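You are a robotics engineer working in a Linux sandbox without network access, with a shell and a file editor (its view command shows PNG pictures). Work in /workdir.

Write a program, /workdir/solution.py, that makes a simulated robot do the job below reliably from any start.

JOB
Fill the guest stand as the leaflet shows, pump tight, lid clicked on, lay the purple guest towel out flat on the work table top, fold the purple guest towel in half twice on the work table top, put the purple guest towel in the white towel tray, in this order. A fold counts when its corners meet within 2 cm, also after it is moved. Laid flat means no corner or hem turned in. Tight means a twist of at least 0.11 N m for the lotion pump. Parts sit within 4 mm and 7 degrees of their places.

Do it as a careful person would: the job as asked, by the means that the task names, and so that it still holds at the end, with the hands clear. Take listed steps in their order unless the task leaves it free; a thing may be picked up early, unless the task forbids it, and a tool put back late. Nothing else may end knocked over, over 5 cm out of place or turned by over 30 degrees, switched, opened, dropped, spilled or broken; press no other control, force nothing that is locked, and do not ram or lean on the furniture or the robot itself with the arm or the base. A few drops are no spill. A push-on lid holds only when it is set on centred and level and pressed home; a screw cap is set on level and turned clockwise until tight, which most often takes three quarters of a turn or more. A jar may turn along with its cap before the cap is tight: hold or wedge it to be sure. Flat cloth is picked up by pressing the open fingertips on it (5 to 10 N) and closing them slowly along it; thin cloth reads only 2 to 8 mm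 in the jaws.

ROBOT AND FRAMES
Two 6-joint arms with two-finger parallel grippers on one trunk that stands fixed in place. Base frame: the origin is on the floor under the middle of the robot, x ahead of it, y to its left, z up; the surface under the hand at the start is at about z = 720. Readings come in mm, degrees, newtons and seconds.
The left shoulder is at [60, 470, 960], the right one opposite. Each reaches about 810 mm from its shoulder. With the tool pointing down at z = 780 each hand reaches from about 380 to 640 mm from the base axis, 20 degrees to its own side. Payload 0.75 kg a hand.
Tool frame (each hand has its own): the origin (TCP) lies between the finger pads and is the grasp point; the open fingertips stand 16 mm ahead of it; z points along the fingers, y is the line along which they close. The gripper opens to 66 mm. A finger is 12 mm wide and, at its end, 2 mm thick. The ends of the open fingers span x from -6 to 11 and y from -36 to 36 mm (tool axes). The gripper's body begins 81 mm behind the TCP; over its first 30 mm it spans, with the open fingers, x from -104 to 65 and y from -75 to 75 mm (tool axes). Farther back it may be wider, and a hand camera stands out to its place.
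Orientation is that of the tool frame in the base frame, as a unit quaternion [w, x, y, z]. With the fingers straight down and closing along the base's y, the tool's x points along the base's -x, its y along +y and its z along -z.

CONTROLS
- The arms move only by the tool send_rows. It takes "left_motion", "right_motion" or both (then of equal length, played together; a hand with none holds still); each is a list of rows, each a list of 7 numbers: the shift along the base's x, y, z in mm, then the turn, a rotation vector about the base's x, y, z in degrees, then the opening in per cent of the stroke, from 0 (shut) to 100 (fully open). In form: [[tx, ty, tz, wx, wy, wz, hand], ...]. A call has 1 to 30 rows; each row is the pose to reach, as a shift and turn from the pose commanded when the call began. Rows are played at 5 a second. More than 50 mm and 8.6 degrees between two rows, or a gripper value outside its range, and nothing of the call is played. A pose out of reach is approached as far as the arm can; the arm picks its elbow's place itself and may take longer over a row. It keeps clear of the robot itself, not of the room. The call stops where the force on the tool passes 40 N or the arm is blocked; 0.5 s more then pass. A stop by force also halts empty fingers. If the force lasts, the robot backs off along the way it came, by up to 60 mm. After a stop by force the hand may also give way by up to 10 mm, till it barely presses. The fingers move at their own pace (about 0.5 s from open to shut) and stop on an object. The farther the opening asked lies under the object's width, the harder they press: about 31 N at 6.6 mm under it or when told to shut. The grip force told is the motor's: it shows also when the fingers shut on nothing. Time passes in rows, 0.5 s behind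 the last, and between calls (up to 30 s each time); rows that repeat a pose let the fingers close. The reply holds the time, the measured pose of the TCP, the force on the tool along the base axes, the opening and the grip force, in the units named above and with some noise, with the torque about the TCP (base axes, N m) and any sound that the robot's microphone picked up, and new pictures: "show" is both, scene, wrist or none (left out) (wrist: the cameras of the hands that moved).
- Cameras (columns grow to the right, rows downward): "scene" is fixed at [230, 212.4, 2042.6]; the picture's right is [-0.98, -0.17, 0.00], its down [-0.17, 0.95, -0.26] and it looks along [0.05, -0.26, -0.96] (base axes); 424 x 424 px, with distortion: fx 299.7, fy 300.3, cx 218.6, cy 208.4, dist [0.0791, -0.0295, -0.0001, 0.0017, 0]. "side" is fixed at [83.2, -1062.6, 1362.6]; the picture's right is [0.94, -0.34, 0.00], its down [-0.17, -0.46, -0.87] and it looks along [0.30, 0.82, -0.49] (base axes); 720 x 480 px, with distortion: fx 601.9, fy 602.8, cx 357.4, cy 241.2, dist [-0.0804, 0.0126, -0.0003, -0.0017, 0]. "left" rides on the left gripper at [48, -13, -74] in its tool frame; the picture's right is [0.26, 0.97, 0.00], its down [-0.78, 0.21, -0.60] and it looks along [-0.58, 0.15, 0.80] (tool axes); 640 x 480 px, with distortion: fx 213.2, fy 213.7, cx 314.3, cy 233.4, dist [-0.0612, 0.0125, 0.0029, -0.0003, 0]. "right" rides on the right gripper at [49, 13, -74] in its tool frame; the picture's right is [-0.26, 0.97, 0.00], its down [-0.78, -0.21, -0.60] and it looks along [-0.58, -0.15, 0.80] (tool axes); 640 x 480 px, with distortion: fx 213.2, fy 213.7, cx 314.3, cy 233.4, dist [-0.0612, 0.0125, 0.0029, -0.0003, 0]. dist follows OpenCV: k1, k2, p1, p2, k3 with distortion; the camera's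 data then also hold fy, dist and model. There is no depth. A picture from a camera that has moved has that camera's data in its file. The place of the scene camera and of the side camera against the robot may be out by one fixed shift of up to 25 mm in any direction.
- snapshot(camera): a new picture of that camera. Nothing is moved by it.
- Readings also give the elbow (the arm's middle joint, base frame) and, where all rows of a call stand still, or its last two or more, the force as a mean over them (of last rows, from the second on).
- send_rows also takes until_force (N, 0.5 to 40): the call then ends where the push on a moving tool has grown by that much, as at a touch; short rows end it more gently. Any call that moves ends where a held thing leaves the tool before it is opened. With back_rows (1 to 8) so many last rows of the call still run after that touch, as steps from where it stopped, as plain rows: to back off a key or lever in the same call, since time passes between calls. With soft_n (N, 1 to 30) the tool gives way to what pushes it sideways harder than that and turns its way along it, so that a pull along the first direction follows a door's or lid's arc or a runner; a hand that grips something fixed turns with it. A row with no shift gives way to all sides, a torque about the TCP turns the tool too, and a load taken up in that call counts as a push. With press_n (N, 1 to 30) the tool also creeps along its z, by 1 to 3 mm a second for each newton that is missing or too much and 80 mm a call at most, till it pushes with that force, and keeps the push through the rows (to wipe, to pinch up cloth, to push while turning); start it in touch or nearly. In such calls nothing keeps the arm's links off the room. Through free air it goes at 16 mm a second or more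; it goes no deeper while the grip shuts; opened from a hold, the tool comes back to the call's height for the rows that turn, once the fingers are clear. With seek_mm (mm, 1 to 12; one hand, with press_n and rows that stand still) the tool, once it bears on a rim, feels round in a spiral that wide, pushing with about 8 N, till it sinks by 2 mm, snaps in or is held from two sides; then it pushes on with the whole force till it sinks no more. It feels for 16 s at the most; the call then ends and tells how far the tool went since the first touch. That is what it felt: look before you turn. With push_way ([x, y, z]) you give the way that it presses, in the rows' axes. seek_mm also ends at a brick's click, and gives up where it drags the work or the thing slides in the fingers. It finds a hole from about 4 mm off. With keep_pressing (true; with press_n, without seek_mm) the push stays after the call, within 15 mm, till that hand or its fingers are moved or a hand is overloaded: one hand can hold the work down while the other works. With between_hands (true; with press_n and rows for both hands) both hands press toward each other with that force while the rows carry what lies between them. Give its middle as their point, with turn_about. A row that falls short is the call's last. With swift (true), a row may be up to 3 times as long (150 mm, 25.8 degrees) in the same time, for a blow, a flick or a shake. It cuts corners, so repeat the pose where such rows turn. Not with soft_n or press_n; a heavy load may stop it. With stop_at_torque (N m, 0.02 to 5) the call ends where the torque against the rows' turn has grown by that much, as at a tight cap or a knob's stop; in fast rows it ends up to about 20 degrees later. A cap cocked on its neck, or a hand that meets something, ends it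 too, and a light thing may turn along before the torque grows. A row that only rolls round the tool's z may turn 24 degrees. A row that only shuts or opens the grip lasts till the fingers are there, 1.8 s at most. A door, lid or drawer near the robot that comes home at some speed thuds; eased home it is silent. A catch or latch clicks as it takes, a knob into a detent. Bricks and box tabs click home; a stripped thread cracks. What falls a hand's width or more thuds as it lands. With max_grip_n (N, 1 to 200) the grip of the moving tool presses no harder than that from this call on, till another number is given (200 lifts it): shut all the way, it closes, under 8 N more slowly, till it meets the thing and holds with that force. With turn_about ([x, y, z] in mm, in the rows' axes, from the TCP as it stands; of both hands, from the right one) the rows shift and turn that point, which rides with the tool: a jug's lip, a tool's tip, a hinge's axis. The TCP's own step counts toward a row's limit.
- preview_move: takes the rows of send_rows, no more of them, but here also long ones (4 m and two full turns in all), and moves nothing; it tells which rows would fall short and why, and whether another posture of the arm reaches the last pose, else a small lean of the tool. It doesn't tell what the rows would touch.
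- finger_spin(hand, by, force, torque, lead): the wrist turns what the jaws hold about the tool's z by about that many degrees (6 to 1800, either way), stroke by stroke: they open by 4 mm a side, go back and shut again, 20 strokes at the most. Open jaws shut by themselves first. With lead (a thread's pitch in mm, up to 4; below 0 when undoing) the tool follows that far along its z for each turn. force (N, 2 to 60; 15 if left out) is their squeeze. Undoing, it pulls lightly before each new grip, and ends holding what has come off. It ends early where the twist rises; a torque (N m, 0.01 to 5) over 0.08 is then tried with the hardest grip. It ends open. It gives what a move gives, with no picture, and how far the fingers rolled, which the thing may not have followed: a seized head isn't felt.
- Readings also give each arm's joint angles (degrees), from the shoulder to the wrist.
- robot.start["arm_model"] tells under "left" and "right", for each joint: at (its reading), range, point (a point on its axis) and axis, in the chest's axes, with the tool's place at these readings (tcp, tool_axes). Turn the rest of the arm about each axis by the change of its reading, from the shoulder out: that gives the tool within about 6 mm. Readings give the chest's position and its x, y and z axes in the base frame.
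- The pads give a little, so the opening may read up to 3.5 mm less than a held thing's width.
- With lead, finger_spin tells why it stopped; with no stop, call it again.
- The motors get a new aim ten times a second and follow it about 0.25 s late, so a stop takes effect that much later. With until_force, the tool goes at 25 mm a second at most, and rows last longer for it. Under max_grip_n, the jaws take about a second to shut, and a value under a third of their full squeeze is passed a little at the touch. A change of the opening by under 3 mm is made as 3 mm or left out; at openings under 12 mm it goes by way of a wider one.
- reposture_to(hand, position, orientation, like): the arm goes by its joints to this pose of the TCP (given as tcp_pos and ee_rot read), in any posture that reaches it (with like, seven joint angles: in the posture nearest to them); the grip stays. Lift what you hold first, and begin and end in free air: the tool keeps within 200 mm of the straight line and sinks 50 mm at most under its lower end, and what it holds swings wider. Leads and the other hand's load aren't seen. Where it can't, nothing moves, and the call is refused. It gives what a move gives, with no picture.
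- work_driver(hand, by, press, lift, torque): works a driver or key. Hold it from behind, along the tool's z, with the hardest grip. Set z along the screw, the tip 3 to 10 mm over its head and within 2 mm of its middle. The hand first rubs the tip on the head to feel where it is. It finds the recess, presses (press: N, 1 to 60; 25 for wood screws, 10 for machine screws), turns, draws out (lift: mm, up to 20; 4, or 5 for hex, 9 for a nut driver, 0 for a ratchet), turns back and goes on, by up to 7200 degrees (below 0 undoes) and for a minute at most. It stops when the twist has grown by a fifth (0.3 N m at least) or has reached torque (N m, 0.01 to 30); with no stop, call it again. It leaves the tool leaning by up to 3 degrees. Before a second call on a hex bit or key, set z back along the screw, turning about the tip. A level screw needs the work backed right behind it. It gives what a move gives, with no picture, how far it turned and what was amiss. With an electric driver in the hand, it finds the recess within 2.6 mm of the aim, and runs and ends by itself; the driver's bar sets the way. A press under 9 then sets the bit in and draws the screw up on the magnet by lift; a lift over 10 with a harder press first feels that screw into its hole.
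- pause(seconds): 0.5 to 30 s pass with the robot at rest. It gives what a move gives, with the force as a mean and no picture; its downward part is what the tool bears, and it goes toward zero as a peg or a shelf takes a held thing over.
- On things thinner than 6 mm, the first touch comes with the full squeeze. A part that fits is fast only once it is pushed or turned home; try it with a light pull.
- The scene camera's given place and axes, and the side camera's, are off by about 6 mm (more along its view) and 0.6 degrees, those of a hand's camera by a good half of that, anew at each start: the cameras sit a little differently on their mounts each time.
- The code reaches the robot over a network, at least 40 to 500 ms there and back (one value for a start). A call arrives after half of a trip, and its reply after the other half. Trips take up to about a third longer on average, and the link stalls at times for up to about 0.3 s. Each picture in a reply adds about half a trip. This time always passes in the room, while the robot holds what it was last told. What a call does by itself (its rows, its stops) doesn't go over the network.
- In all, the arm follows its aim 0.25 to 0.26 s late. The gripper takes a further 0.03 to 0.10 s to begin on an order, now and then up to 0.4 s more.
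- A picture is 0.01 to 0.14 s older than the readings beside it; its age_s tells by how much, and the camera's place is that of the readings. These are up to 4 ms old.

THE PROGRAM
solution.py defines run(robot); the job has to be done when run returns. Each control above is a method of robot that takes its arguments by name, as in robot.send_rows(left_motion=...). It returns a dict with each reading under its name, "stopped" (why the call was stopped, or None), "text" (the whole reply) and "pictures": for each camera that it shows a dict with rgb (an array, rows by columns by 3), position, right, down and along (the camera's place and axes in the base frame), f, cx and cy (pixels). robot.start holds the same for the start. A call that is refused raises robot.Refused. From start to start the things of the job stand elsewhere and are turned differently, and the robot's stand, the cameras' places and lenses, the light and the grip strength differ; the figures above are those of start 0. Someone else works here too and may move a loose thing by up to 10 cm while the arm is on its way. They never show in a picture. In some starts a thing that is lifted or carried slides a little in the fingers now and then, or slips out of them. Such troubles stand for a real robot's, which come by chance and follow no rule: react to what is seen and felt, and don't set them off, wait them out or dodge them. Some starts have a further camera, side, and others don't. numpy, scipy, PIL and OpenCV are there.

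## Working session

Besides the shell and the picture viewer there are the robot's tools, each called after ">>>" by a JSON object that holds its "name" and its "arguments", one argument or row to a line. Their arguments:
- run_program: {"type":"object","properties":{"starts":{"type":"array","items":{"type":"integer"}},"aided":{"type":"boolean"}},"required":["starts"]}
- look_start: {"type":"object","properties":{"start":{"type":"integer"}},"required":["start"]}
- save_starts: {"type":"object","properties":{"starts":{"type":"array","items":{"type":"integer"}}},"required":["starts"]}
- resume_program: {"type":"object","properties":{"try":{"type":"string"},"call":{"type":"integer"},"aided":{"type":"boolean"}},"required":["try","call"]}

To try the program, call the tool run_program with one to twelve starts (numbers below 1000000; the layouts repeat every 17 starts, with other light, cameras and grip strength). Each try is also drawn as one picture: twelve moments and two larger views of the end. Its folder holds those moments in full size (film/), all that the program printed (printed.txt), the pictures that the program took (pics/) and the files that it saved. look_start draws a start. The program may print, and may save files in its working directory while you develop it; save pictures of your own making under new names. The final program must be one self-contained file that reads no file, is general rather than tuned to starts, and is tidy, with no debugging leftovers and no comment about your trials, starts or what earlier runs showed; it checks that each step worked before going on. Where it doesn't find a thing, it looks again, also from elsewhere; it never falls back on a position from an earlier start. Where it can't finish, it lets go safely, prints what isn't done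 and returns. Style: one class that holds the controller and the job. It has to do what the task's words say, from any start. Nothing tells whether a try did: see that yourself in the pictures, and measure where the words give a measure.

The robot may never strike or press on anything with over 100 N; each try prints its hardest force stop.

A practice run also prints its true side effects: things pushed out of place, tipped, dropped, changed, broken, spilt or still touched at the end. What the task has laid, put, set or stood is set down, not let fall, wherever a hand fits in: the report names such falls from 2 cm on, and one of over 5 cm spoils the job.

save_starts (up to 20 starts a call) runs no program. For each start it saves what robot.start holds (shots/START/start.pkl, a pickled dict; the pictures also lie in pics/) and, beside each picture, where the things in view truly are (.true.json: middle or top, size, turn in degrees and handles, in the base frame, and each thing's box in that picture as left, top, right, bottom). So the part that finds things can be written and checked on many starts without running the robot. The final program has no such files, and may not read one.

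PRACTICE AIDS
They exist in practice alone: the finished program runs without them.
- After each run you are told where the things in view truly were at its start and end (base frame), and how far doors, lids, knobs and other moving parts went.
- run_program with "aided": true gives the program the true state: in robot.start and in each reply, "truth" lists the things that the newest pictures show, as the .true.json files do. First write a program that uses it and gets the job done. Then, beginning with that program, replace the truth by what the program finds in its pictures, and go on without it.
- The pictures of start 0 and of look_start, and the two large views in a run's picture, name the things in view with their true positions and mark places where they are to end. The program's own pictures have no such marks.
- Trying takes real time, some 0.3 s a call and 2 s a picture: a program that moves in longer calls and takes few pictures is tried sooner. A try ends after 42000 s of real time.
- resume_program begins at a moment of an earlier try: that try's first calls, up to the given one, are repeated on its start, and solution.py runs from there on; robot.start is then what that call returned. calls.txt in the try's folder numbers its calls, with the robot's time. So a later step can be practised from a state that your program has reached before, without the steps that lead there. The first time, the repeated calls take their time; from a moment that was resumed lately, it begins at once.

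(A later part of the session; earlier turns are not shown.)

```bash
cd /workdir/dev; cat core.py arms.py
```

```text
from itertools import combinations
from types import SimpleNamespace

import cv2
import numpy as np
from scipy.ndimage import gaussian_filter1d
from scipy.spatial.distance import cdist
from scipy.spatial.transform import Rotation
from scipy.stats import theilslopes


# ---------------------------------------------------------------- geometry

def unit(v):
    v = np.asarray(v, float)
    return v / np.maximum(np.linalg.norm(v, axis=-1, keepdims=True), 1e-9)


def turn(vector):
    """Rotation matrix of a rotation vector given in degrees."""
    return cv2.Rodrigues(np.radians(np.asarray(vector, float)))[0]


def turn_of(matrix):
    """Rotation vector, in degrees, of a rotation matrix."""
    return np.degrees(Rotation.from_matrix(matrix).as_rotvec())


def frame(position=(0, 0, 0), axes=None):
    pose = np.eye(4)
    pose[:3, 3] = position
    if axes is not None:
        pose[:3, :3] = axes
    return pose


def inverse(pose):
    return frame(-pose[:3, :3].T @ pose[:3, 3], pose[:3, :3].T)


def apply(pose, points):
    return np.asarray(points, float) @ pose[:3, :3].T + pose[:3, 3]


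def nudged(pose, change):
    """The pose shifted by change[:3] and turned about its own origin by change[3:]."""
    return frame(pose[:3, 3] + change[:3], turn(change[3:6]) @ pose[:3, :3])


def offset(pose, base):
    """The change for which nudged(base, change) is pose."""
    return np.r_[pose[:3, 3] - base[:3, 3], turn_of(pose[:3, :3] @ base[:3, :3].T)]


def wrap(angle, period=360.0):
    return (angle + period / 2) % period - period / 2


def angle_of(way):
    return np.degrees(np.arctan2(way[1], way[0]))


def ring(centre, radius, count=40):
    """A level circle as short chords, counterclockwise: an array of count x 2 x 3."""
    a = np.linspace(0, 2 * np.pi, count, endpoint=False)[:, None] + [0, 0.01]
    return np.asarray(centre, float) + radius * np.stack([np.cos(a), np.sin(a), 0 * a], -1)


def stroke(start, end, count):
    """A straight line as short chords, like ring."""
    s = ((np.arange(count) + 0.5) / count)[:, None] + [0, 0.002]
    return np.asarray(start, float) + s[..., None] * (np.asarray(end, float) - start)


# ---------------------------------------------------------------- cameras

def camera_pose(pic):
    axes = np.stack([pic['right'], pic['down'], pic['along']], 1)
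    return frame(pic['position'], Rotation.from_matrix(axes).as_matrix())


def project(pic, cam, points):
    q = (np.asarray(points, float) - cam[:3, 3]) @ cam[:3, :3]
    depth = np.maximum(q[..., 2], 1e-3)
    x, y = np.clip(q[..., 0] / depth, -4, 4), np.clip(q[..., 1] / depth, -4, 4)
    k1, k2, p1, p2, k3 = pic.get('dist', np.zeros(5))
    r2 = np.minimum(x * x + y * y, 4.0)
    g = 1 + r2 * (k1 + r2 * (k2 + r2 * k3))
    u = x * g + 2 * p1 * x * y + p2 * (r2 + 2 * x * x)
    v = y * g + p1 * (r2 + 2 * y * y) + 2 * p2 * x * y
    return np.stack([pic['cx'] + pic['f'] * u, pic['cy'] + pic.get('fy', pic['f']) * v], -1)


def rays(pic, cam, pixels):
    lens = np.array([[pic['f'], 0, pic['cx']], [0, pic.get('fy', pic['f']), pic['cy']], [0, 0, 1.0]])
    flat = cv2.undistortPointsIter(np.asarray(pixels, float).reshape(-1, 1, 2), lens,
                                   np.asarray(pic.get('dist', np.zeros(5)), float), None, None,
                                   (cv2.TERM_CRITERIA_COUNT, 12, 0)).reshape(-1, 2)
    return np.c_[flat, np.ones(len(flat))] @ cam[:3, :3].T


def on_level(pic, cam, pixels, z):
    d = rays(pic, cam, pixels)
    return cam[:3, 3] + d * ((z - cam[2, 3]) / np.minimum(d[:, 2], -1e-3))[:, None]


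def sample(image, pixels, border=cv2.BORDER_REPLICATE):
    grid = np.asarray(pixels, np.float32)
    flat = grid.reshape(-1, 2)
    padded = np.zeros((-(-len(flat) // 512) * 512, 2), np.float32)
    padded[:len(flat)] = flat
    out = cv2.remap(image, padded.reshape(-1, 512, 2), None, cv2.INTER_LINEAR, borderMode=border)
    return out.reshape((-1,) + image.shape[2:])[:len(flat)].reshape(grid.shape[:-1] + image.shape[2:])


def lab_image(rgb):
    return cv2.cvtColor(cv2.GaussianBlur(rgb.astype(np.float32) / 255, (0, 0), 0.6), cv2.COLOR_RGB2Lab)


# ---------------------------------------------------------------- fitting outlines to edges

def normals_of(chords):
    """Unit normals of projected chords; they point out of a ring that is seen from above."""
    along = unit(chords[:, 1] - chords[:, 0])
    return np.c_[-along[:, 1], along[:, 0]]


def edges_near(lab, chords, contrast, reach):
    """The three best edges across each chord: offsets along the normal, strengths, steps in lightness.

    contrast is, per chord, the expected change of (L, a, b) along the normal; zero takes any change."""
    normal = normals_of(chords)
    steps = np.arange(-reach - 1.5, reach + 1.51, 0.5)
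    line = chords[:, None, 0] + steps[None, :, None] * normal[:, None]
    side = normal[:, None, ::-1] * [1, -1]
    profile = sum(sample(lab, line + k * side) for k in (-1, 0, 1)) / 3
    slope = (profile[:, 2:] - profile[:, :-2])
    free = ~contrast.any(axis=1)
    score = np.where(free[:, None], np.linalg.norm(slope, axis=2), (slope * contrast[:, None]).sum(2))
    before, here, after = score[:, :-2], score[:, 1:-1], score[:, 2:]
    peaks = np.where((here >= before) & (here > after), here, 0)
    best = np.argsort(-peaks, axis=1)[:, :3]
    rows = np.arange(len(chords))[:, None]
    fine = 0.5 * (before - after)[rows, best] / np.minimum((before - 2 * here + after)[rows, best], -1e-6)
    return steps[2:-2][best] + 0.5 * np.clip(fine, -1, 1), peaks[rows, best], slope[:, 1:-1, 0][rows, best]


def fit_edges(lab, outline, usable, start, spread, reaches, weak=1.2):
    """Adjust the numbers x until the chords outline(x), in pixels, lie on the picture's edges.

    usable(x, chords) gives which chords can be seen and their contrasts; spread is how far x is
    expected to lie from start (deviations or a covariance). Returns x, its covariance, and per
    chord whether it was seen and how far from an edge it ended."""
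    x = start = np.asarray(start, float)
    spread = np.asarray(spread, float)
    prior = np.zeros((len(x) + 1,) * 2)
    prior[:-1, :-1] = np.diag(spread ** -2.0) if spread.ndim == 1 else np.linalg.inv(spread)
    prior[-1, -1] = 0.25 ** -2
    bloom, h, w = 0.0, lab.shape[0], lab.shape[1]
    for reach in reaches:
        chords = outline(x)
        seen, contrast = usable(x, chords)
        seen = seen & (np.abs(chords[:, 0] - [w / 2, h / 2]) < [w / 2 - 4, h / 2 - 4]).all(1)
        miss = np.full(len(chords), np.inf)
        if seen.sum() < 5:
            return x, np.linalg.inv(prior)[:-1, :-1], seen, miss
        chords = chords[seen]
        normal = normals_of(chords)
        found, strength, step = edges_near(lab, chords, contrast[seen], reach)
        worth = np.clip((strength - weak) / (3 * weak), 0, 1) * np.sqrt(strength.clip(0) / strength[:, :1].clip(1e-6))
        glare = -np.tanh(step / 6)
        slopes = np.stack([((outline(x + 0.05 * e)[seen, 0] - chords[:, 0]) * normal).sum(1) / 0.05
                           for e in np.eye(len(x))], 1)
        rows, change = np.arange(len(chords)), np.r_[np.zeros(len(x)), bloom]
        for scale in np.geomspace(max(reach * 0.5, 0.7), max(reach * 0.16, 0.45), 6):
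            error = found - (slopes @ change[:-1])[:, None] - glare * change[-1]
            weights = worth / (1 + (error / scale) ** 2) ** 2
            pick = weights.argmax(1)
            weight = weights[rows, pick] / (1.6 * scale) ** 2
            jac = np.c_[slopes, glare[rows, pick]]
            info = jac.T @ (jac * weight[:, None]) + prior
            change = np.linalg.solve(info, jac.T @ (weight * found[rows, pick]) - prior @ np.r_[x - start, 0])
        x, bloom = x + change[:-1], change[-1]
        miss[seen] = np.where(worth[rows, pick] > 0, np.abs(error[rows, pick]), np.inf)
    return x, np.linalg.inv(info)[:-1, :-1], seen, miss


# ---------------------------------------------------------------- the fingers as the hand's camera sees them

# Points of one finger as (tool x, distance out from its gripping face, tool z).
FINGER_EDGES = [((15.7, 17.5, -21.0), (8.9, 2.8, 13.0), 30), ((7.4, 0.1, 14.8), (0.1, 0, 14.5), 8),
                ((-1.8, 0.2, 12.4), (-21.4, 5.6, -41.1), 30)]
FINGER_HULLS = [
    [(8.5, 0, 14.8), (8.5, 2, 14.8), (-1, 0, 14.6), (-26.5, 7, -55), (-22, 9, -62), (19.6, 26, -41), (19, 6, -41)],
    [(x, y, z) for y in (6, 28) for x, z in ((19, -41), (25, -48), (27, -54), (25, -59), (19, -68), (-15, -68))]]


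def on_finger(points, side, opening):
    return (np.asarray(points, float) + [0, opening / 2, 0]) * [1, side, 1]


def finger_edges(opening):
    return np.concatenate([stroke(*on_finger([a, b][::-side], side, opening), count)
                           for side in (-1, 1) for a, b, count in FINGER_EDGES])


def finger_mask(pic, mount, opening, margin=4):
    """Where the fingers hide the room, for a camera at mount in the tool frame."""
    mask = np.zeros(pic['rgb'].shape[:2], np.uint8)
    blend = np.linspace(0, 1, 7)[:, None, None, None]
    for side in (-1, 1):
        for hull in FINGER_HULLS:
            corners = on_finger(hull, side, opening)
            pixels = project(pic, mount, blend * corners[:, None] + (1 - blend) * corners[None]).reshape(-1, 2)
            cv2.fillConvexPoly(mask, cv2.convexHull(np.round(pixels).astype(np.int32)), 1)
    return cv2.dilate(mask, np.ones((2 * margin + 1,) * 2, np.uint8))


# ---------------------------------------------------------------- the arms

HANDS = ('left', 'right')
SIDE, OTHER = {'left': 1, 'right': -1}, {'left': 'right', 'right': 'left'}
TABLE = 720.0
STROKE = 66.0
TIP = np.array([3.7, 0.0, 14.7])                          # middle of the fingertips in the tool frame
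PAD = np.array([2.0, 0.0, 14.7])                          # where a round thing's axis passes between them
WRIST, LINK = np.array([0, 0, -200.0]), 303.0             # the wrist's joint in the tool frame; length of upper arm and forearm
PEDESTAL = (180.0, 833.0)                                 # front and top of the robot's own stand
HEADINGS = sorted(range(-120, 121, 10), key=abs)          # the ways that a hand may face, the best first
JOINTS = [0, 1, 3, 4, 5, 6]
LEAST = np.array([-360, -360, 24, -360, 8, -360])         # the elbow and the wrist are never to be straight

# A moving joint trails its command by: an offset, sag per load, friction, and friction per load (degrees).
TRAIL = np.array([[0, 0, 0.2, 0], [0, 1.35, 0.3, 0.5], [0, 0.7, 0.43, 0], [0, 0, 0.1, 0], [0, 0, 0.2, 0], [0, 0, 0.18, 0]])
TRAIL_SPREAD = np.array([[0.3, 0, 0.07, 0], [0.7, 0.3, 0.15, 0.2], [0.5, 0.4, 0.1, 0.1], [0.3, 0, 0.05, 0],
                         [0.4, 0, 0.07, 0], [0.3, 0, 0.07, 0]])


def arm_of(start, hand):
    model = start['arm_model'][hand]
    chest = frame(start['chest position'], np.array(start['chest axes']).T)
    tool = frame(model['tcp'], Rotation.from_matrix(np.array(model['tool_axes']).T).as_matrix())
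    return {'axes': unit(np.array(model['axis'])[JOINTS]) @ chest[:3, :3].T,
            'points': apply(chest, np.array(model['point'])[JOINTS]), 'tool': chest @ tool,
            'at': np.array(model['at'])[JOINTS], 'range': np.maximum(np.array(model['range'])[JOINTS], LEAST[:, None])}


def arm_pose(arm, q):
    """The tool's pose at the joint angles q, and its change per degree of each joint."""
    pose, axes, points = np.eye(4), [], []
    for axis, point, angle in zip(arm['axes'], arm['points'], q - arm['at']):
        axes.append(pose[:3, :3] @ axis)
        points.append(apply(pose, point))
        spin = turn(axis * angle)
        pose = pose @ frame(point - spin @ point, spin)
    pose = pose @ arm['tool']
    return pose, np.r_[np.radians(np.cross(axes, pose[:3, 3] - np.array(points))).T, np.transpose(axes)]


def trail_terms(arm, q, way):
    """Per joint, what the numbers of TRAIL are multiplied with at q, when it moves this way (-1 to 1)."""
    pose, slopes = arm_pose(arm, q)
    load = (slopes[2] + np.radians(np.cross(slopes[3:].T, -100 * pose[:3, 2]))[:, 2]) / np.radians(400)
    return np.c_[np.ones(6), load, way, way * np.abs(load)]


def arm_joints(arm, goal, q, rounds=12):
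    """Joint angles near q that bring the tool to goal, and the room they leave to their limits."""
    scale = np.array([1, 1, 1, 4, 4, 4.0])
    for _ in range(rounds):
        pose, slopes = arm_pose(arm, q)
        error, slopes = offset(goal, pose) * scale, slopes * scale[:, None]
        if np.abs(error).max() < 0.02:
            return q, np.min([q - arm['range'][:, 0], arm['range'][:, 1] - q])
        step = np.linalg.solve(slopes.T @ slopes + 0.01 * np.eye(6), slopes.T @ error)
        q = q + step * min(1.0, 30 / np.abs(step).max())
    return q, -np.abs(error).max()


def within_range(arm, q):
    """The joint angles q kept off their limits; where the elbow would be too straight, the wrist is drawn in toward the shoulder."""
    return np.clip(q + max(0.0, LEAST[2] - q[2]) * np.array([0, -0.5, 1, 0, -0.5, 0]), *(arm['range'] + [0.5, -1]).T)


def forearm(arm, pose):
    """Points along the forearm's axis, with the tool at pose."""
    wrist, shoulder = apply(pose, WRIST), arm['points'][1]
    half = (wrist - shoulder) / 2
    up = unit(np.cross(half, np.cross([0, 0, 1], half)))
    return np.linspace(wrist, shoulder + half + up * np.sqrt(max(0.0, LINK ** 2 - half @ half)), 12)


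def arm_points(hand, arm, pose):
    """Points all round a hand at pose and its forearm, with room to spare."""
    shares = np.array(np.meshgrid(*[(0, 0.5, 1)] * 3)).reshape(3, -1).T
    boxes = [low - 12 + shares * (high - low + 24) for low, high in hand_boxes(hand, 30)[:10]]
    return np.concatenate([apply(pose, np.concatenate(boxes))] + [forearm(arm, pose) + 55 * way for way in np.r_[np.eye(3), -np.eye(3)]])


def tool_axes(heading=0.0, lean=0.0, sideways=0.0):
    """Fingers down with the camera looking toward heading, then leant that way and to the left of it."""
    return turn([0, 0, heading]) @ turn([0, -lean, 0]) @ turn([sideways, 0, 0]) @ np.diag([-1.0, 1, -1])


def heading_of(pose):
    return np.degrees(np.arctan2(-pose[0, 1], pose[1, 1]))


def tool_at(point, axes, held=TIP):
    """The tool pose that brings held, a point in the tool frame, to point."""
    return frame(np.asarray(point, float) - axes @ held, axes)


def lifted(pose, height):
    return frame(pose[:3, 3] + [0, 0, height], pose[:3, :3])


def along_path(poses, knots, times):
    """Poses at the given times on the polyline through poses, which are passed at the times knots."""
    out = []
    for t in times:
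        k = min(np.searchsorted(knots, t, 'right') - 1, len(poses) - 2)
        out.append(nudged(poses[k], offset(poses[k + 1], poses[k]) * (t - knots[k]) / (knots[k + 1] - knots[k])))
    return out
```

```bash
cd /workdir/dev; cat job_base.py job_main.py
```

```text
# ---------------------------------------------------------------- the job

class Trouble(Exception):
    """A step that could not be done."""


class Job:
    """Drives both arms, keeps an estimate of where they and the things are, and does the job.

    The estimate is a Kalman filter. Per arm it holds six joint offsets, a shift and a small error
    that changes with posture; per board (the stand and the trays) its place and turn on the table."""

    DRIFT = np.array([1.0, 1.0, 1.0, 0.25, 0.25, 0.25])
    PLAY, CREEP = 0.1, 0.01

    def __init__(self, robot):
        self.robot, self.reply = robot, robot.start
        self.arm = {hand: arm_of(robot.start, hand) for hand in HANDS}
        self.q = {hand: self.arm[hand]['at'] for hand in HANDS}
        self.opening = {hand: STROKE for hand in HANDS}
        self.part = {'left': np.arange(15), 'right': 15 + np.arange(15)}
        self.part.update({name: 30 + 3 * k + np.arange(3) for k, name in enumerate(BOARDS)})
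        self.state, self.cov = np.zeros(39), np.eye(39)
        self.known, self.empty = set(), {'dish', 'flask', 'mug', 'socket'}
        self.table = {hand: np.array([200.0, 160, 100]) for hand in HANDS}
        self.trail = {hand: TRAIL.copy() for hand in HANDS}
        self.trail_cov = {hand: TRAIL_SPREAD[:, None] ** 2 * np.diag([2, 1, 1, 1]) for hand in HANDS}
        self.aim, self.goal, self.stands, self.load, self.in_hand = {}, {}, {}, None, None
        self.mount, self.fresh, self.heard = {}, dict(robot.start['pictures']), ''
        self.adrift, self.taken_at, self.as_taken, self.hem, self.fold = set(), None, None, [], None
        for hand in HANDS:
            self.first_guess(hand)
            self.take(robot.start, hand)
            self.guess_aim(hand)
            self.fit_mount(hand, robot.start['pictures'][hand])

    # ------------------------------------------------------------ where the hands are

    def first_guess(self, hand):
        """The joints may be off by degrees, but over the table the tool's place is off by millimetres only."""
        arm = self.arm[hand]
        q, _ = arm_joints(arm, frame([440, 250 if hand == 'left' else -300, 820], tool_axes()), arm['at'], 30)
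        mix = np.eye(15)
        mix[6:9, :6] = -arm_pose(arm, q)[1][:3]
        spread = np.r_[[1.8] * 6, [3.5] * 3, self.DRIFT]
        self.cov[np.ix_(self.part[hand], self.part[hand])] = mix @ np.diag(spread ** 2) @ mix.T

    def reading(self, hand):
        w, x, y, z = self.reply[hand + '_ee_rot']
        return frame(self.reply[hand + '_tcp_pos'], Rotation.from_quat([x, y, z, w]).as_matrix())

    def take(self, reply, hand):
        self.reply = reply
        q, _ = arm_joints(self.arm[hand], self.reading(hand), np.array(reply[hand + '_joint angles'])[JOINTS])
        kept, drift = np.exp(-np.linalg.norm(q - self.q[hand]) / 60), self.part[hand][9:]
        self.state[drift] *= kept
        self.cov[drift] *= kept
        self.cov[:, drift] *= kept
        self.cov[drift, drift] += (1 - kept ** 2 + self.PLAY * (kept < 0.999)) * self.DRIFT ** 2
        self.cov[range(30, 39), range(30, 39)] += self.CREEP * np.tile([1, 1, 0.1], 3) * (kept < 0.999)
        self.trail_cov[hand][:, 0, 0] += 0.002 * (kept < 0.999) + 0.25 * (1 - kept) ** 2
        self.q[hand] = q

    def error_rows(self, hand, q):
        """The rows that give, from the state, how far the tool lies from its reading at q."""
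        rows = np.zeros((6, len(self.state)))
        rows[:, self.part[hand]] = np.c_[arm_pose(self.arm[hand], q)[1], np.eye(6, 3), np.eye(6)]
        return rows

    def pose(self, hand, q=None):
        """Where the tool truly is, now or at the readings q."""
        q = self.q[hand] if q is None else q
        return nudged(arm_pose(self.arm[hand], q)[0], self.error_rows(hand, q) @ self.state)

    def joints_for(self, hand, goal, q=None):
        """The readings at which the tool truly is at goal, and the room they leave to their limits."""
        q = self.q[hand] if q is None else q
        for _ in range(2):
            error = self.error_rows(hand, q) @ self.state
            q, room = arm_joints(self.arm[hand], nudged(goal, -error), q)
        return q, room

    def gap(self, hand):
        return self.reply[hand + '_opening']

    def push(self, hand):
        """How hard the hand presses down, in newtons."""
        return self.reply.get(hand + '_mean force', self.reply[hand + '_force'])[2]

    # ------------------------------------------------------------ moving

    def call(self, control, **arguments):
        """Use a control and take in its readings; gives why the robot stopped, or None."""
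        reply = getattr(self.robot, control)(**arguments)
        self.fresh = dict(reply.get('pictures') or {})
        self.heard += ''.join(line for line in reply['text'].splitlines() if line.startswith('heard'))
        for hand in HANDS:
            self.take(reply, hand)
        stopped = reply['stopped'] or ('the way is out of reach' if 'out of reach' in reply['text'] else None)
        if stopped:
            say('  STOP', len(self.robot.log), reply['stopped'], extra(reply))
            for hand in (hand for hand in HANDS if hand + '_motion' in arguments):
                self.guess_aim(hand)
                self.adrift.add(hand)
        return stopped

    def glide(self, paths, openings=None, speed=150.0, show=False, touch=False, pressed=False, **options):
        """Move hands through lists of true poses, together; returns why the robot stopped, or None.

        While a joint moves it is commanded ahead by as much as it trails, which is learnt on the way.
        With touch the path may end inside something, which the soft arm then presses on; pressed paths
        go on from where the last one ended and are commanded as they are."""
        paths = {hand: [self.goal[hand] if pressed else self.pose(hand)] + list(np.reshape(path, (-1, 4, 4)))
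                 for hand, path in paths.items()}
        legs = np.array([[offset(b, a) for a, b in zip(path, path[1:])] for path in paths.values()])
        legs = np.maximum(np.linalg.norm(legs[..., :3], axis=2) / speed, np.linalg.norm(legs[..., 3:], axis=2) / 36)
        knots = np.r_[0, np.cumsum(legs.max(0) + 1e-3)]
        count = int(np.ceil(5 * knots[-1] + min(2.0, 10 * knots[-1])))
        pace = np.minimum(np.minimum(np.arange(count) + 1, count - np.arange(count)), 3.0)
        times = knots[-1] * np.cumsum(pace) / pace.sum()
        commands, ends, sizes = {}, {}, dict(self.opening)
        for hand, path in paths.items():
            q, way, aims = self.q[hand], np.zeros(6), [self.aim[hand]]
            for pose in along_path(path, knots, times):
                before, q = q, within_range(self.arm[hand], self.joints_for(hand, pose, q)[0])
                way = np.clip(way + (q - before) / 0.08, -1, 1) * (not pressed)
                aims.append(self.aim_for(hand, q, way))
            ends[hand], self.goal[hand] = (aims[-1], way, self.aim_for(hand, q, 0 * way)), self.pose(hand, q)
            commands[hand] = [arm_pose(self.arm[hand], aim)[0] for aim in aims + [ends[hand][2]]]
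        self.opening.update(openings or {})
        for rows in np.array_split(np.arange(1, count + 2), count // 28 + 1):
            motions = {}
            for hand in paths:
                size = np.interp(rows, [0, count], [sizes[hand], self.opening[hand]]) * 100 / STROKE
                motions[hand + '_motion'] = self.rows_for([commands[hand][k] for k in np.r_[rows[0] - 1, rows]], size)
            stopped = self.call('send_rows', show='wrist' if show and rows[-1] > count else 'none', **motions, **options)
            if stopped:
                return stopped
        for hand, (aim, way, self.aim[hand]) in ends.items():
            if touch or pressed:
                continue
            miss = np.inf if hand in self.adrift else np.linalg.norm(offset(self.goal[hand], self.pose(hand))[:3])
            self.adrift.discard(hand)
            if miss < 14:
                self.learn_trail(hand, aim, way)
            if miss > 7:
                self.guess_aim(hand)
        return None

    def aim_for(self, hand, q, way):
        """The command under which the joints come to q, moving this way."""
        return q + (trail_terms(self.arm[hand], q, way) * self.trail[hand]).sum(1)

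    def learn_trail(self, hand, aim, way):
        """Learn from where the joints have stopped; an offset means that the command is not where it was thought to be."""
        terms, cov = trail_terms(self.arm[hand], self.q[hand], way), self.trail_cov[hand]
        for j in np.flatnonzero(np.abs(way) > 0.99):
            gain = cov[j] @ terms[j] / (terms[j] @ cov[j] @ terms[j] + 0.14 ** 2)
            self.trail[hand][j] += gain * np.clip(aim[j] - self.q[hand][j] - terms[j] @ self.trail[hand][j], -1.5, 1.5)
            cov[j] -= np.outer(gain, terms[j] @ cov[j])
        self.aim[hand] = self.aim[hand] - self.trail[hand][:, 0]
        self.trail[hand] = np.clip(self.trail[hand], TRAIL - 2.5 * TRAIL_SPREAD, TRAIL + 2.5 * TRAIL_SPREAD) * [0, 1, 1, 1]

    def guess_aim(self, hand):
        """The robot has chosen the command itself; take it to be the one under which the arm rests where it does."""
        self.aim[hand], self.goal[hand] = self.aim_for(hand, self.q[hand], np.zeros(6)), self.pose(hand)

    @staticmethod
    def rows_for(poses, sizes):
        """Rows that lead from the first pose through the others, within the limits on a row's length and turn."""
        rows, last = [], poses[0]
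        for pose, size in zip(poses[1:], sizes):
            step = offset(pose, last)
            last = nudged(last, step / max(1.0, np.linalg.norm(step[:3]) / 49, np.linalg.norm(step[3:]) / 8.4))
            rows.append([*offset(last, poses[0]).tolist(), float(size)])
        return rows

    def move(self, hand, path, opening=None, **options):
        return self.glide({hand: path}, None if opening is None else {hand: opening}, **options)

    def settle(self, hand, goal, within=0.6, tries=4):
        """Correct the hand until it is at goal."""
        for _ in range(tries):
            error = offset(goal, self.pose(hand))
            if np.linalg.norm(error * [1, 1, 0.5, 1, 1, 0.5]) < within:
                break
            self.move(hand, goal, speed=40)

    def grip(self, openings, rows=3):
        """Change the hands' openings over so many rows, with the arms still."""
        motions = {hand + '_motion': [[0.0] * 6 + [float(s) * 100 / STROKE]
                                      for s in np.r_[np.linspace(self.opening[hand], size, rows + 1)[1:], size]]
                   for hand, size in openings.items()}
        self.opening.update(openings)
        self.call('send_rows', **motions)

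    # ------------------------------------------------------------ looking

    def fit_mount(self, hand, pic):
        """Find the camera's true place on the hand from the edges of the fingers."""
        given, edges = inverse(self.reading(hand)) @ camera_pose(pic), finger_edges(self.gap(hand))
        dark = np.ones(len(edges), bool), np.tile([-1.0, 0, 0], (len(edges), 1))
        change = fit_edges(lab_image(pic['rgb']), lambda x: project(pic, nudged(given, x), edges), lambda x, c: dark,
                           np.zeros(6), [2.5] * 3 + [0.3] * 3, [24, 14, 8, 4, 2])[0]
        self.mount[hand] = nudged(given, change)

    def look(self, hand):
        """A view from the hand's camera, with the estimate brought up to date from the boards in it."""
        pic = self.fresh.pop(hand, None) or self.robot.snapshot(camera=hand)['pictures'][hand]
        view = SimpleNamespace(pic=pic, lab=lab_image(pic['rgb']), cam=self.pose(hand) @ self.mount[hand],
                               hidden=finger_mask(pic, self.mount[hand], self.gap(hand)), hand=hand)
        colour = table_colour(pic, view.cam, view.hidden)
        if colour is not None:
            self.table[hand] = colour
        view.tint = tint_of(pic['rgb'], self.table[hand])
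        view.covered = view.hidden | self.load_mask(view)
        for name in sorted(self.known):
            self.sight(view, name)
        return view

    def board(self, name):
        return board_pose(self.state[self.part[name]])

    def fit_board(self, view, name, state, cov):
        """Fit a board's outline in a view; gives the new state and covariance, the share of its edges
        that were found and how many those are."""
        rows = np.r_[self.error_rows(view.hand, self.q[view.hand]), np.eye(len(state))[self.part[name]]]
        start, spread = rows @ state, rows @ cov @ rows.T
        read = arm_pose(self.arm[view.hand], self.q[view.hand])[0]

        def camera(x):
            return inverse(board_pose(x[6:])) @ nudged(read, x[:6]) @ self.mount[view.hand]

        chords, contrast = board_outline(name, camera(start)[:3, 3], self.empty)
        pixels = project(view.pic, camera(start), chords[:, 0])
        free = ~blocked(apply(board_pose(start[6:]), chords[:, 0]), view.cam[:3, 3], self.cylinders()) & \
            (np.linalg.norm(chords[:, 0] - camera(start)[:3, 3], axis=1) < 480)
        shown = free & (sample(1 - view.covered, pixels, cv2.BORDER_CONSTANT) > 0)
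        if shown.sum() < 30:
            return state, cov, 0.0, 0
        doubt = np.sqrt(sum((project(view.pic, camera(start + 0.1 * e), chords[shown, 0]) - pixels[shown]) ** 2
                            for e in np.linalg.cholesky(spread).T).sum(1)) / 0.1
        reaches = [r for r in (30, 20, 12, 8) if r < 4 * np.median(doubt)] + [5, 3]
        x, left, seen, miss = fit_edges(view.lab, lambda x: project(view.pic, camera(x), chords),
                                        lambda x, c: (free & (sample(view.covered, c[:, 0]) == 0), contrast),
                                        start, spread, reaches)
        if seen.sum() < 30:
            return state, cov, 0.0, 0
        gain = cov @ rows.T @ np.linalg.inv(spread)
        found = miss[seen] < 1.0
        return state + gain @ (x - start), cov - gain @ (spread - left) @ gain.T, found.mean(), found.sum()

    def adopt(self, view, state, cov):
        self.state, self.cov = state, (cov + cov.T) / 2
        view.cam = self.pose(view.hand) @ self.mount[view.hand]

    def sight(self, view, name):
        """Update the estimate from a board; where it fits poorly, the arm or the board may have shifted."""
        state, cov, share, found = self.fit_board(view, name, self.state, self.cov)
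        if found and share < 0.75:
            wider, loose = self.cov.copy(), np.r_[self.part[view.hand][9:], self.part[name]]
            wider[loose, loose] += np.r_[3 * self.DRIFT, 2.5, 2.5, 0.8] ** 2
            again = self.fit_board(view, name, self.state, wider)
            if again[2] > share + 0.12:
                state, cov, share, found = again
        if share > 0.55:
            self.adopt(view, state, cov)
        elif found:
            self.find_board(view, name, 0.75, 70)

    def find_board(self, view, name, least=0.6, edges=30):
        """Search a view for a board, wherever it stands; tells whether it was found."""
        part, fits = self.part[name], []
        for guess in board_guesses(name, view):
            state, cov = self.state.copy(), self.cov.copy()
            state[part], cov[part], cov[:, part] = guess, 0, 0
            cov[part, part] = np.array([20.0, 20.0, 6.0]) ** 2
            fits.append(self.fit_board(view, name, state, cov))
        state, cov, share, found = max(fits, key=lambda fit: fit[3])
        if share < least or found < edges:
            return False
        self.adopt(view, state, cov)
        self.known.add(name)
        return True

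    # ------------------------------------------------------------ the whole job

    def free_hands(self):
        """Set down what the hands still hold and open them; a thing that was lost is noted where it fell."""
        if not self.load:
            self.put_down()
        elif not self.holds():
            self.note(self.load, np.r_[self.load_foot()[:2], self.ground(self.load_foot())])
            self.load = None
            self.grip({'right': STROKE})
        elif self.load not in ('pump', 'brush'):
            self.move('right', lifted(self.pose('right'), 20), speed=40)
            self.set_aside(self.spare_spot(self.load))
        elif self.load == 'pump' and np.linalg.norm(self.load_foot() - self.place_of('pump')) < 25:
            self.let_go()
        else:
            self.put_back()

    def attempt(self, step, *names):
        """Do a step; where it goes wrong, free the hands and begin it again."""
        for _ in range(3):
            try:
                return step(*names)
            except Trouble as trouble:
                print(f'{trouble}; trying again'); say('NOTE', trouble, len(self.robot.log))
                self.free_hands()
        return step(*names)

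    def find_towel_tray(self):
        self.locate_board('left', 'white tray', [420, 280])
        self.look_down('left', self.board('white tray')[:2, 3] + [-30, -130], 230, -50)

    def work(self):
        steps = [('find the things', self.survey),
                 ('stand the mug in its well', self.seat, 'mug'),
                 ('stand the flask in its well', self.seat, 'flask'),
                 ('set the pump on the flask', self.set_pump),
                 ('screw the pump tight', self.screw_pump),
                 ('turn the nozzle to the front', self.face_nozzle),
                 ('take the lid off the stand', self.park, 'lid'),
                 ('stand the toothbrush in its socket', self.stand_brush),
                 ('turn the bristles', self.face_bristles),
                 ('stand the pot in its well', self.seat, 'pot'),
                 ('stand the dish in its well', self.seat, 'dish'),
                 ('click the lid on', self.close_pot),
                 ('lay the soap in its dish', self.lay_soap),
                 ('find the towel tray', self.find_towel_tray),
                 ('lay the towel out and fold it twice', self.fold_towel),
                 ('put the towel in its tray', self.stow_towel)]
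        try:
            while steps:
                say('==', steps[0][0], '(%d)' % mark(self, self.robot), self.reply['time'])
                self.attempt(*steps[0][1:])
                steps.pop(0)
                if len(steps) == 3: self.look_down('right', self.board('stand')[:3, 3]); say('STAND', [rel(self.robot, n)[5:] for n in list(NAMES)[:8]])
        except (Trouble, self.robot.Refused) as trouble:
            print(f'Given up: {trouble}. Not done: {", ".join(step[0] for step in steps)}.'); say('NOTE given up', trouble)
        for step, *names in [(self.free_hands,)] + [(self.stand_by, hand) for hand in HANDS]:
            try:
                step(*names)
            except (Trouble, self.robot.Refused) as trouble:
                print(trouble)


def run(robot):
    Job(robot).work()
```

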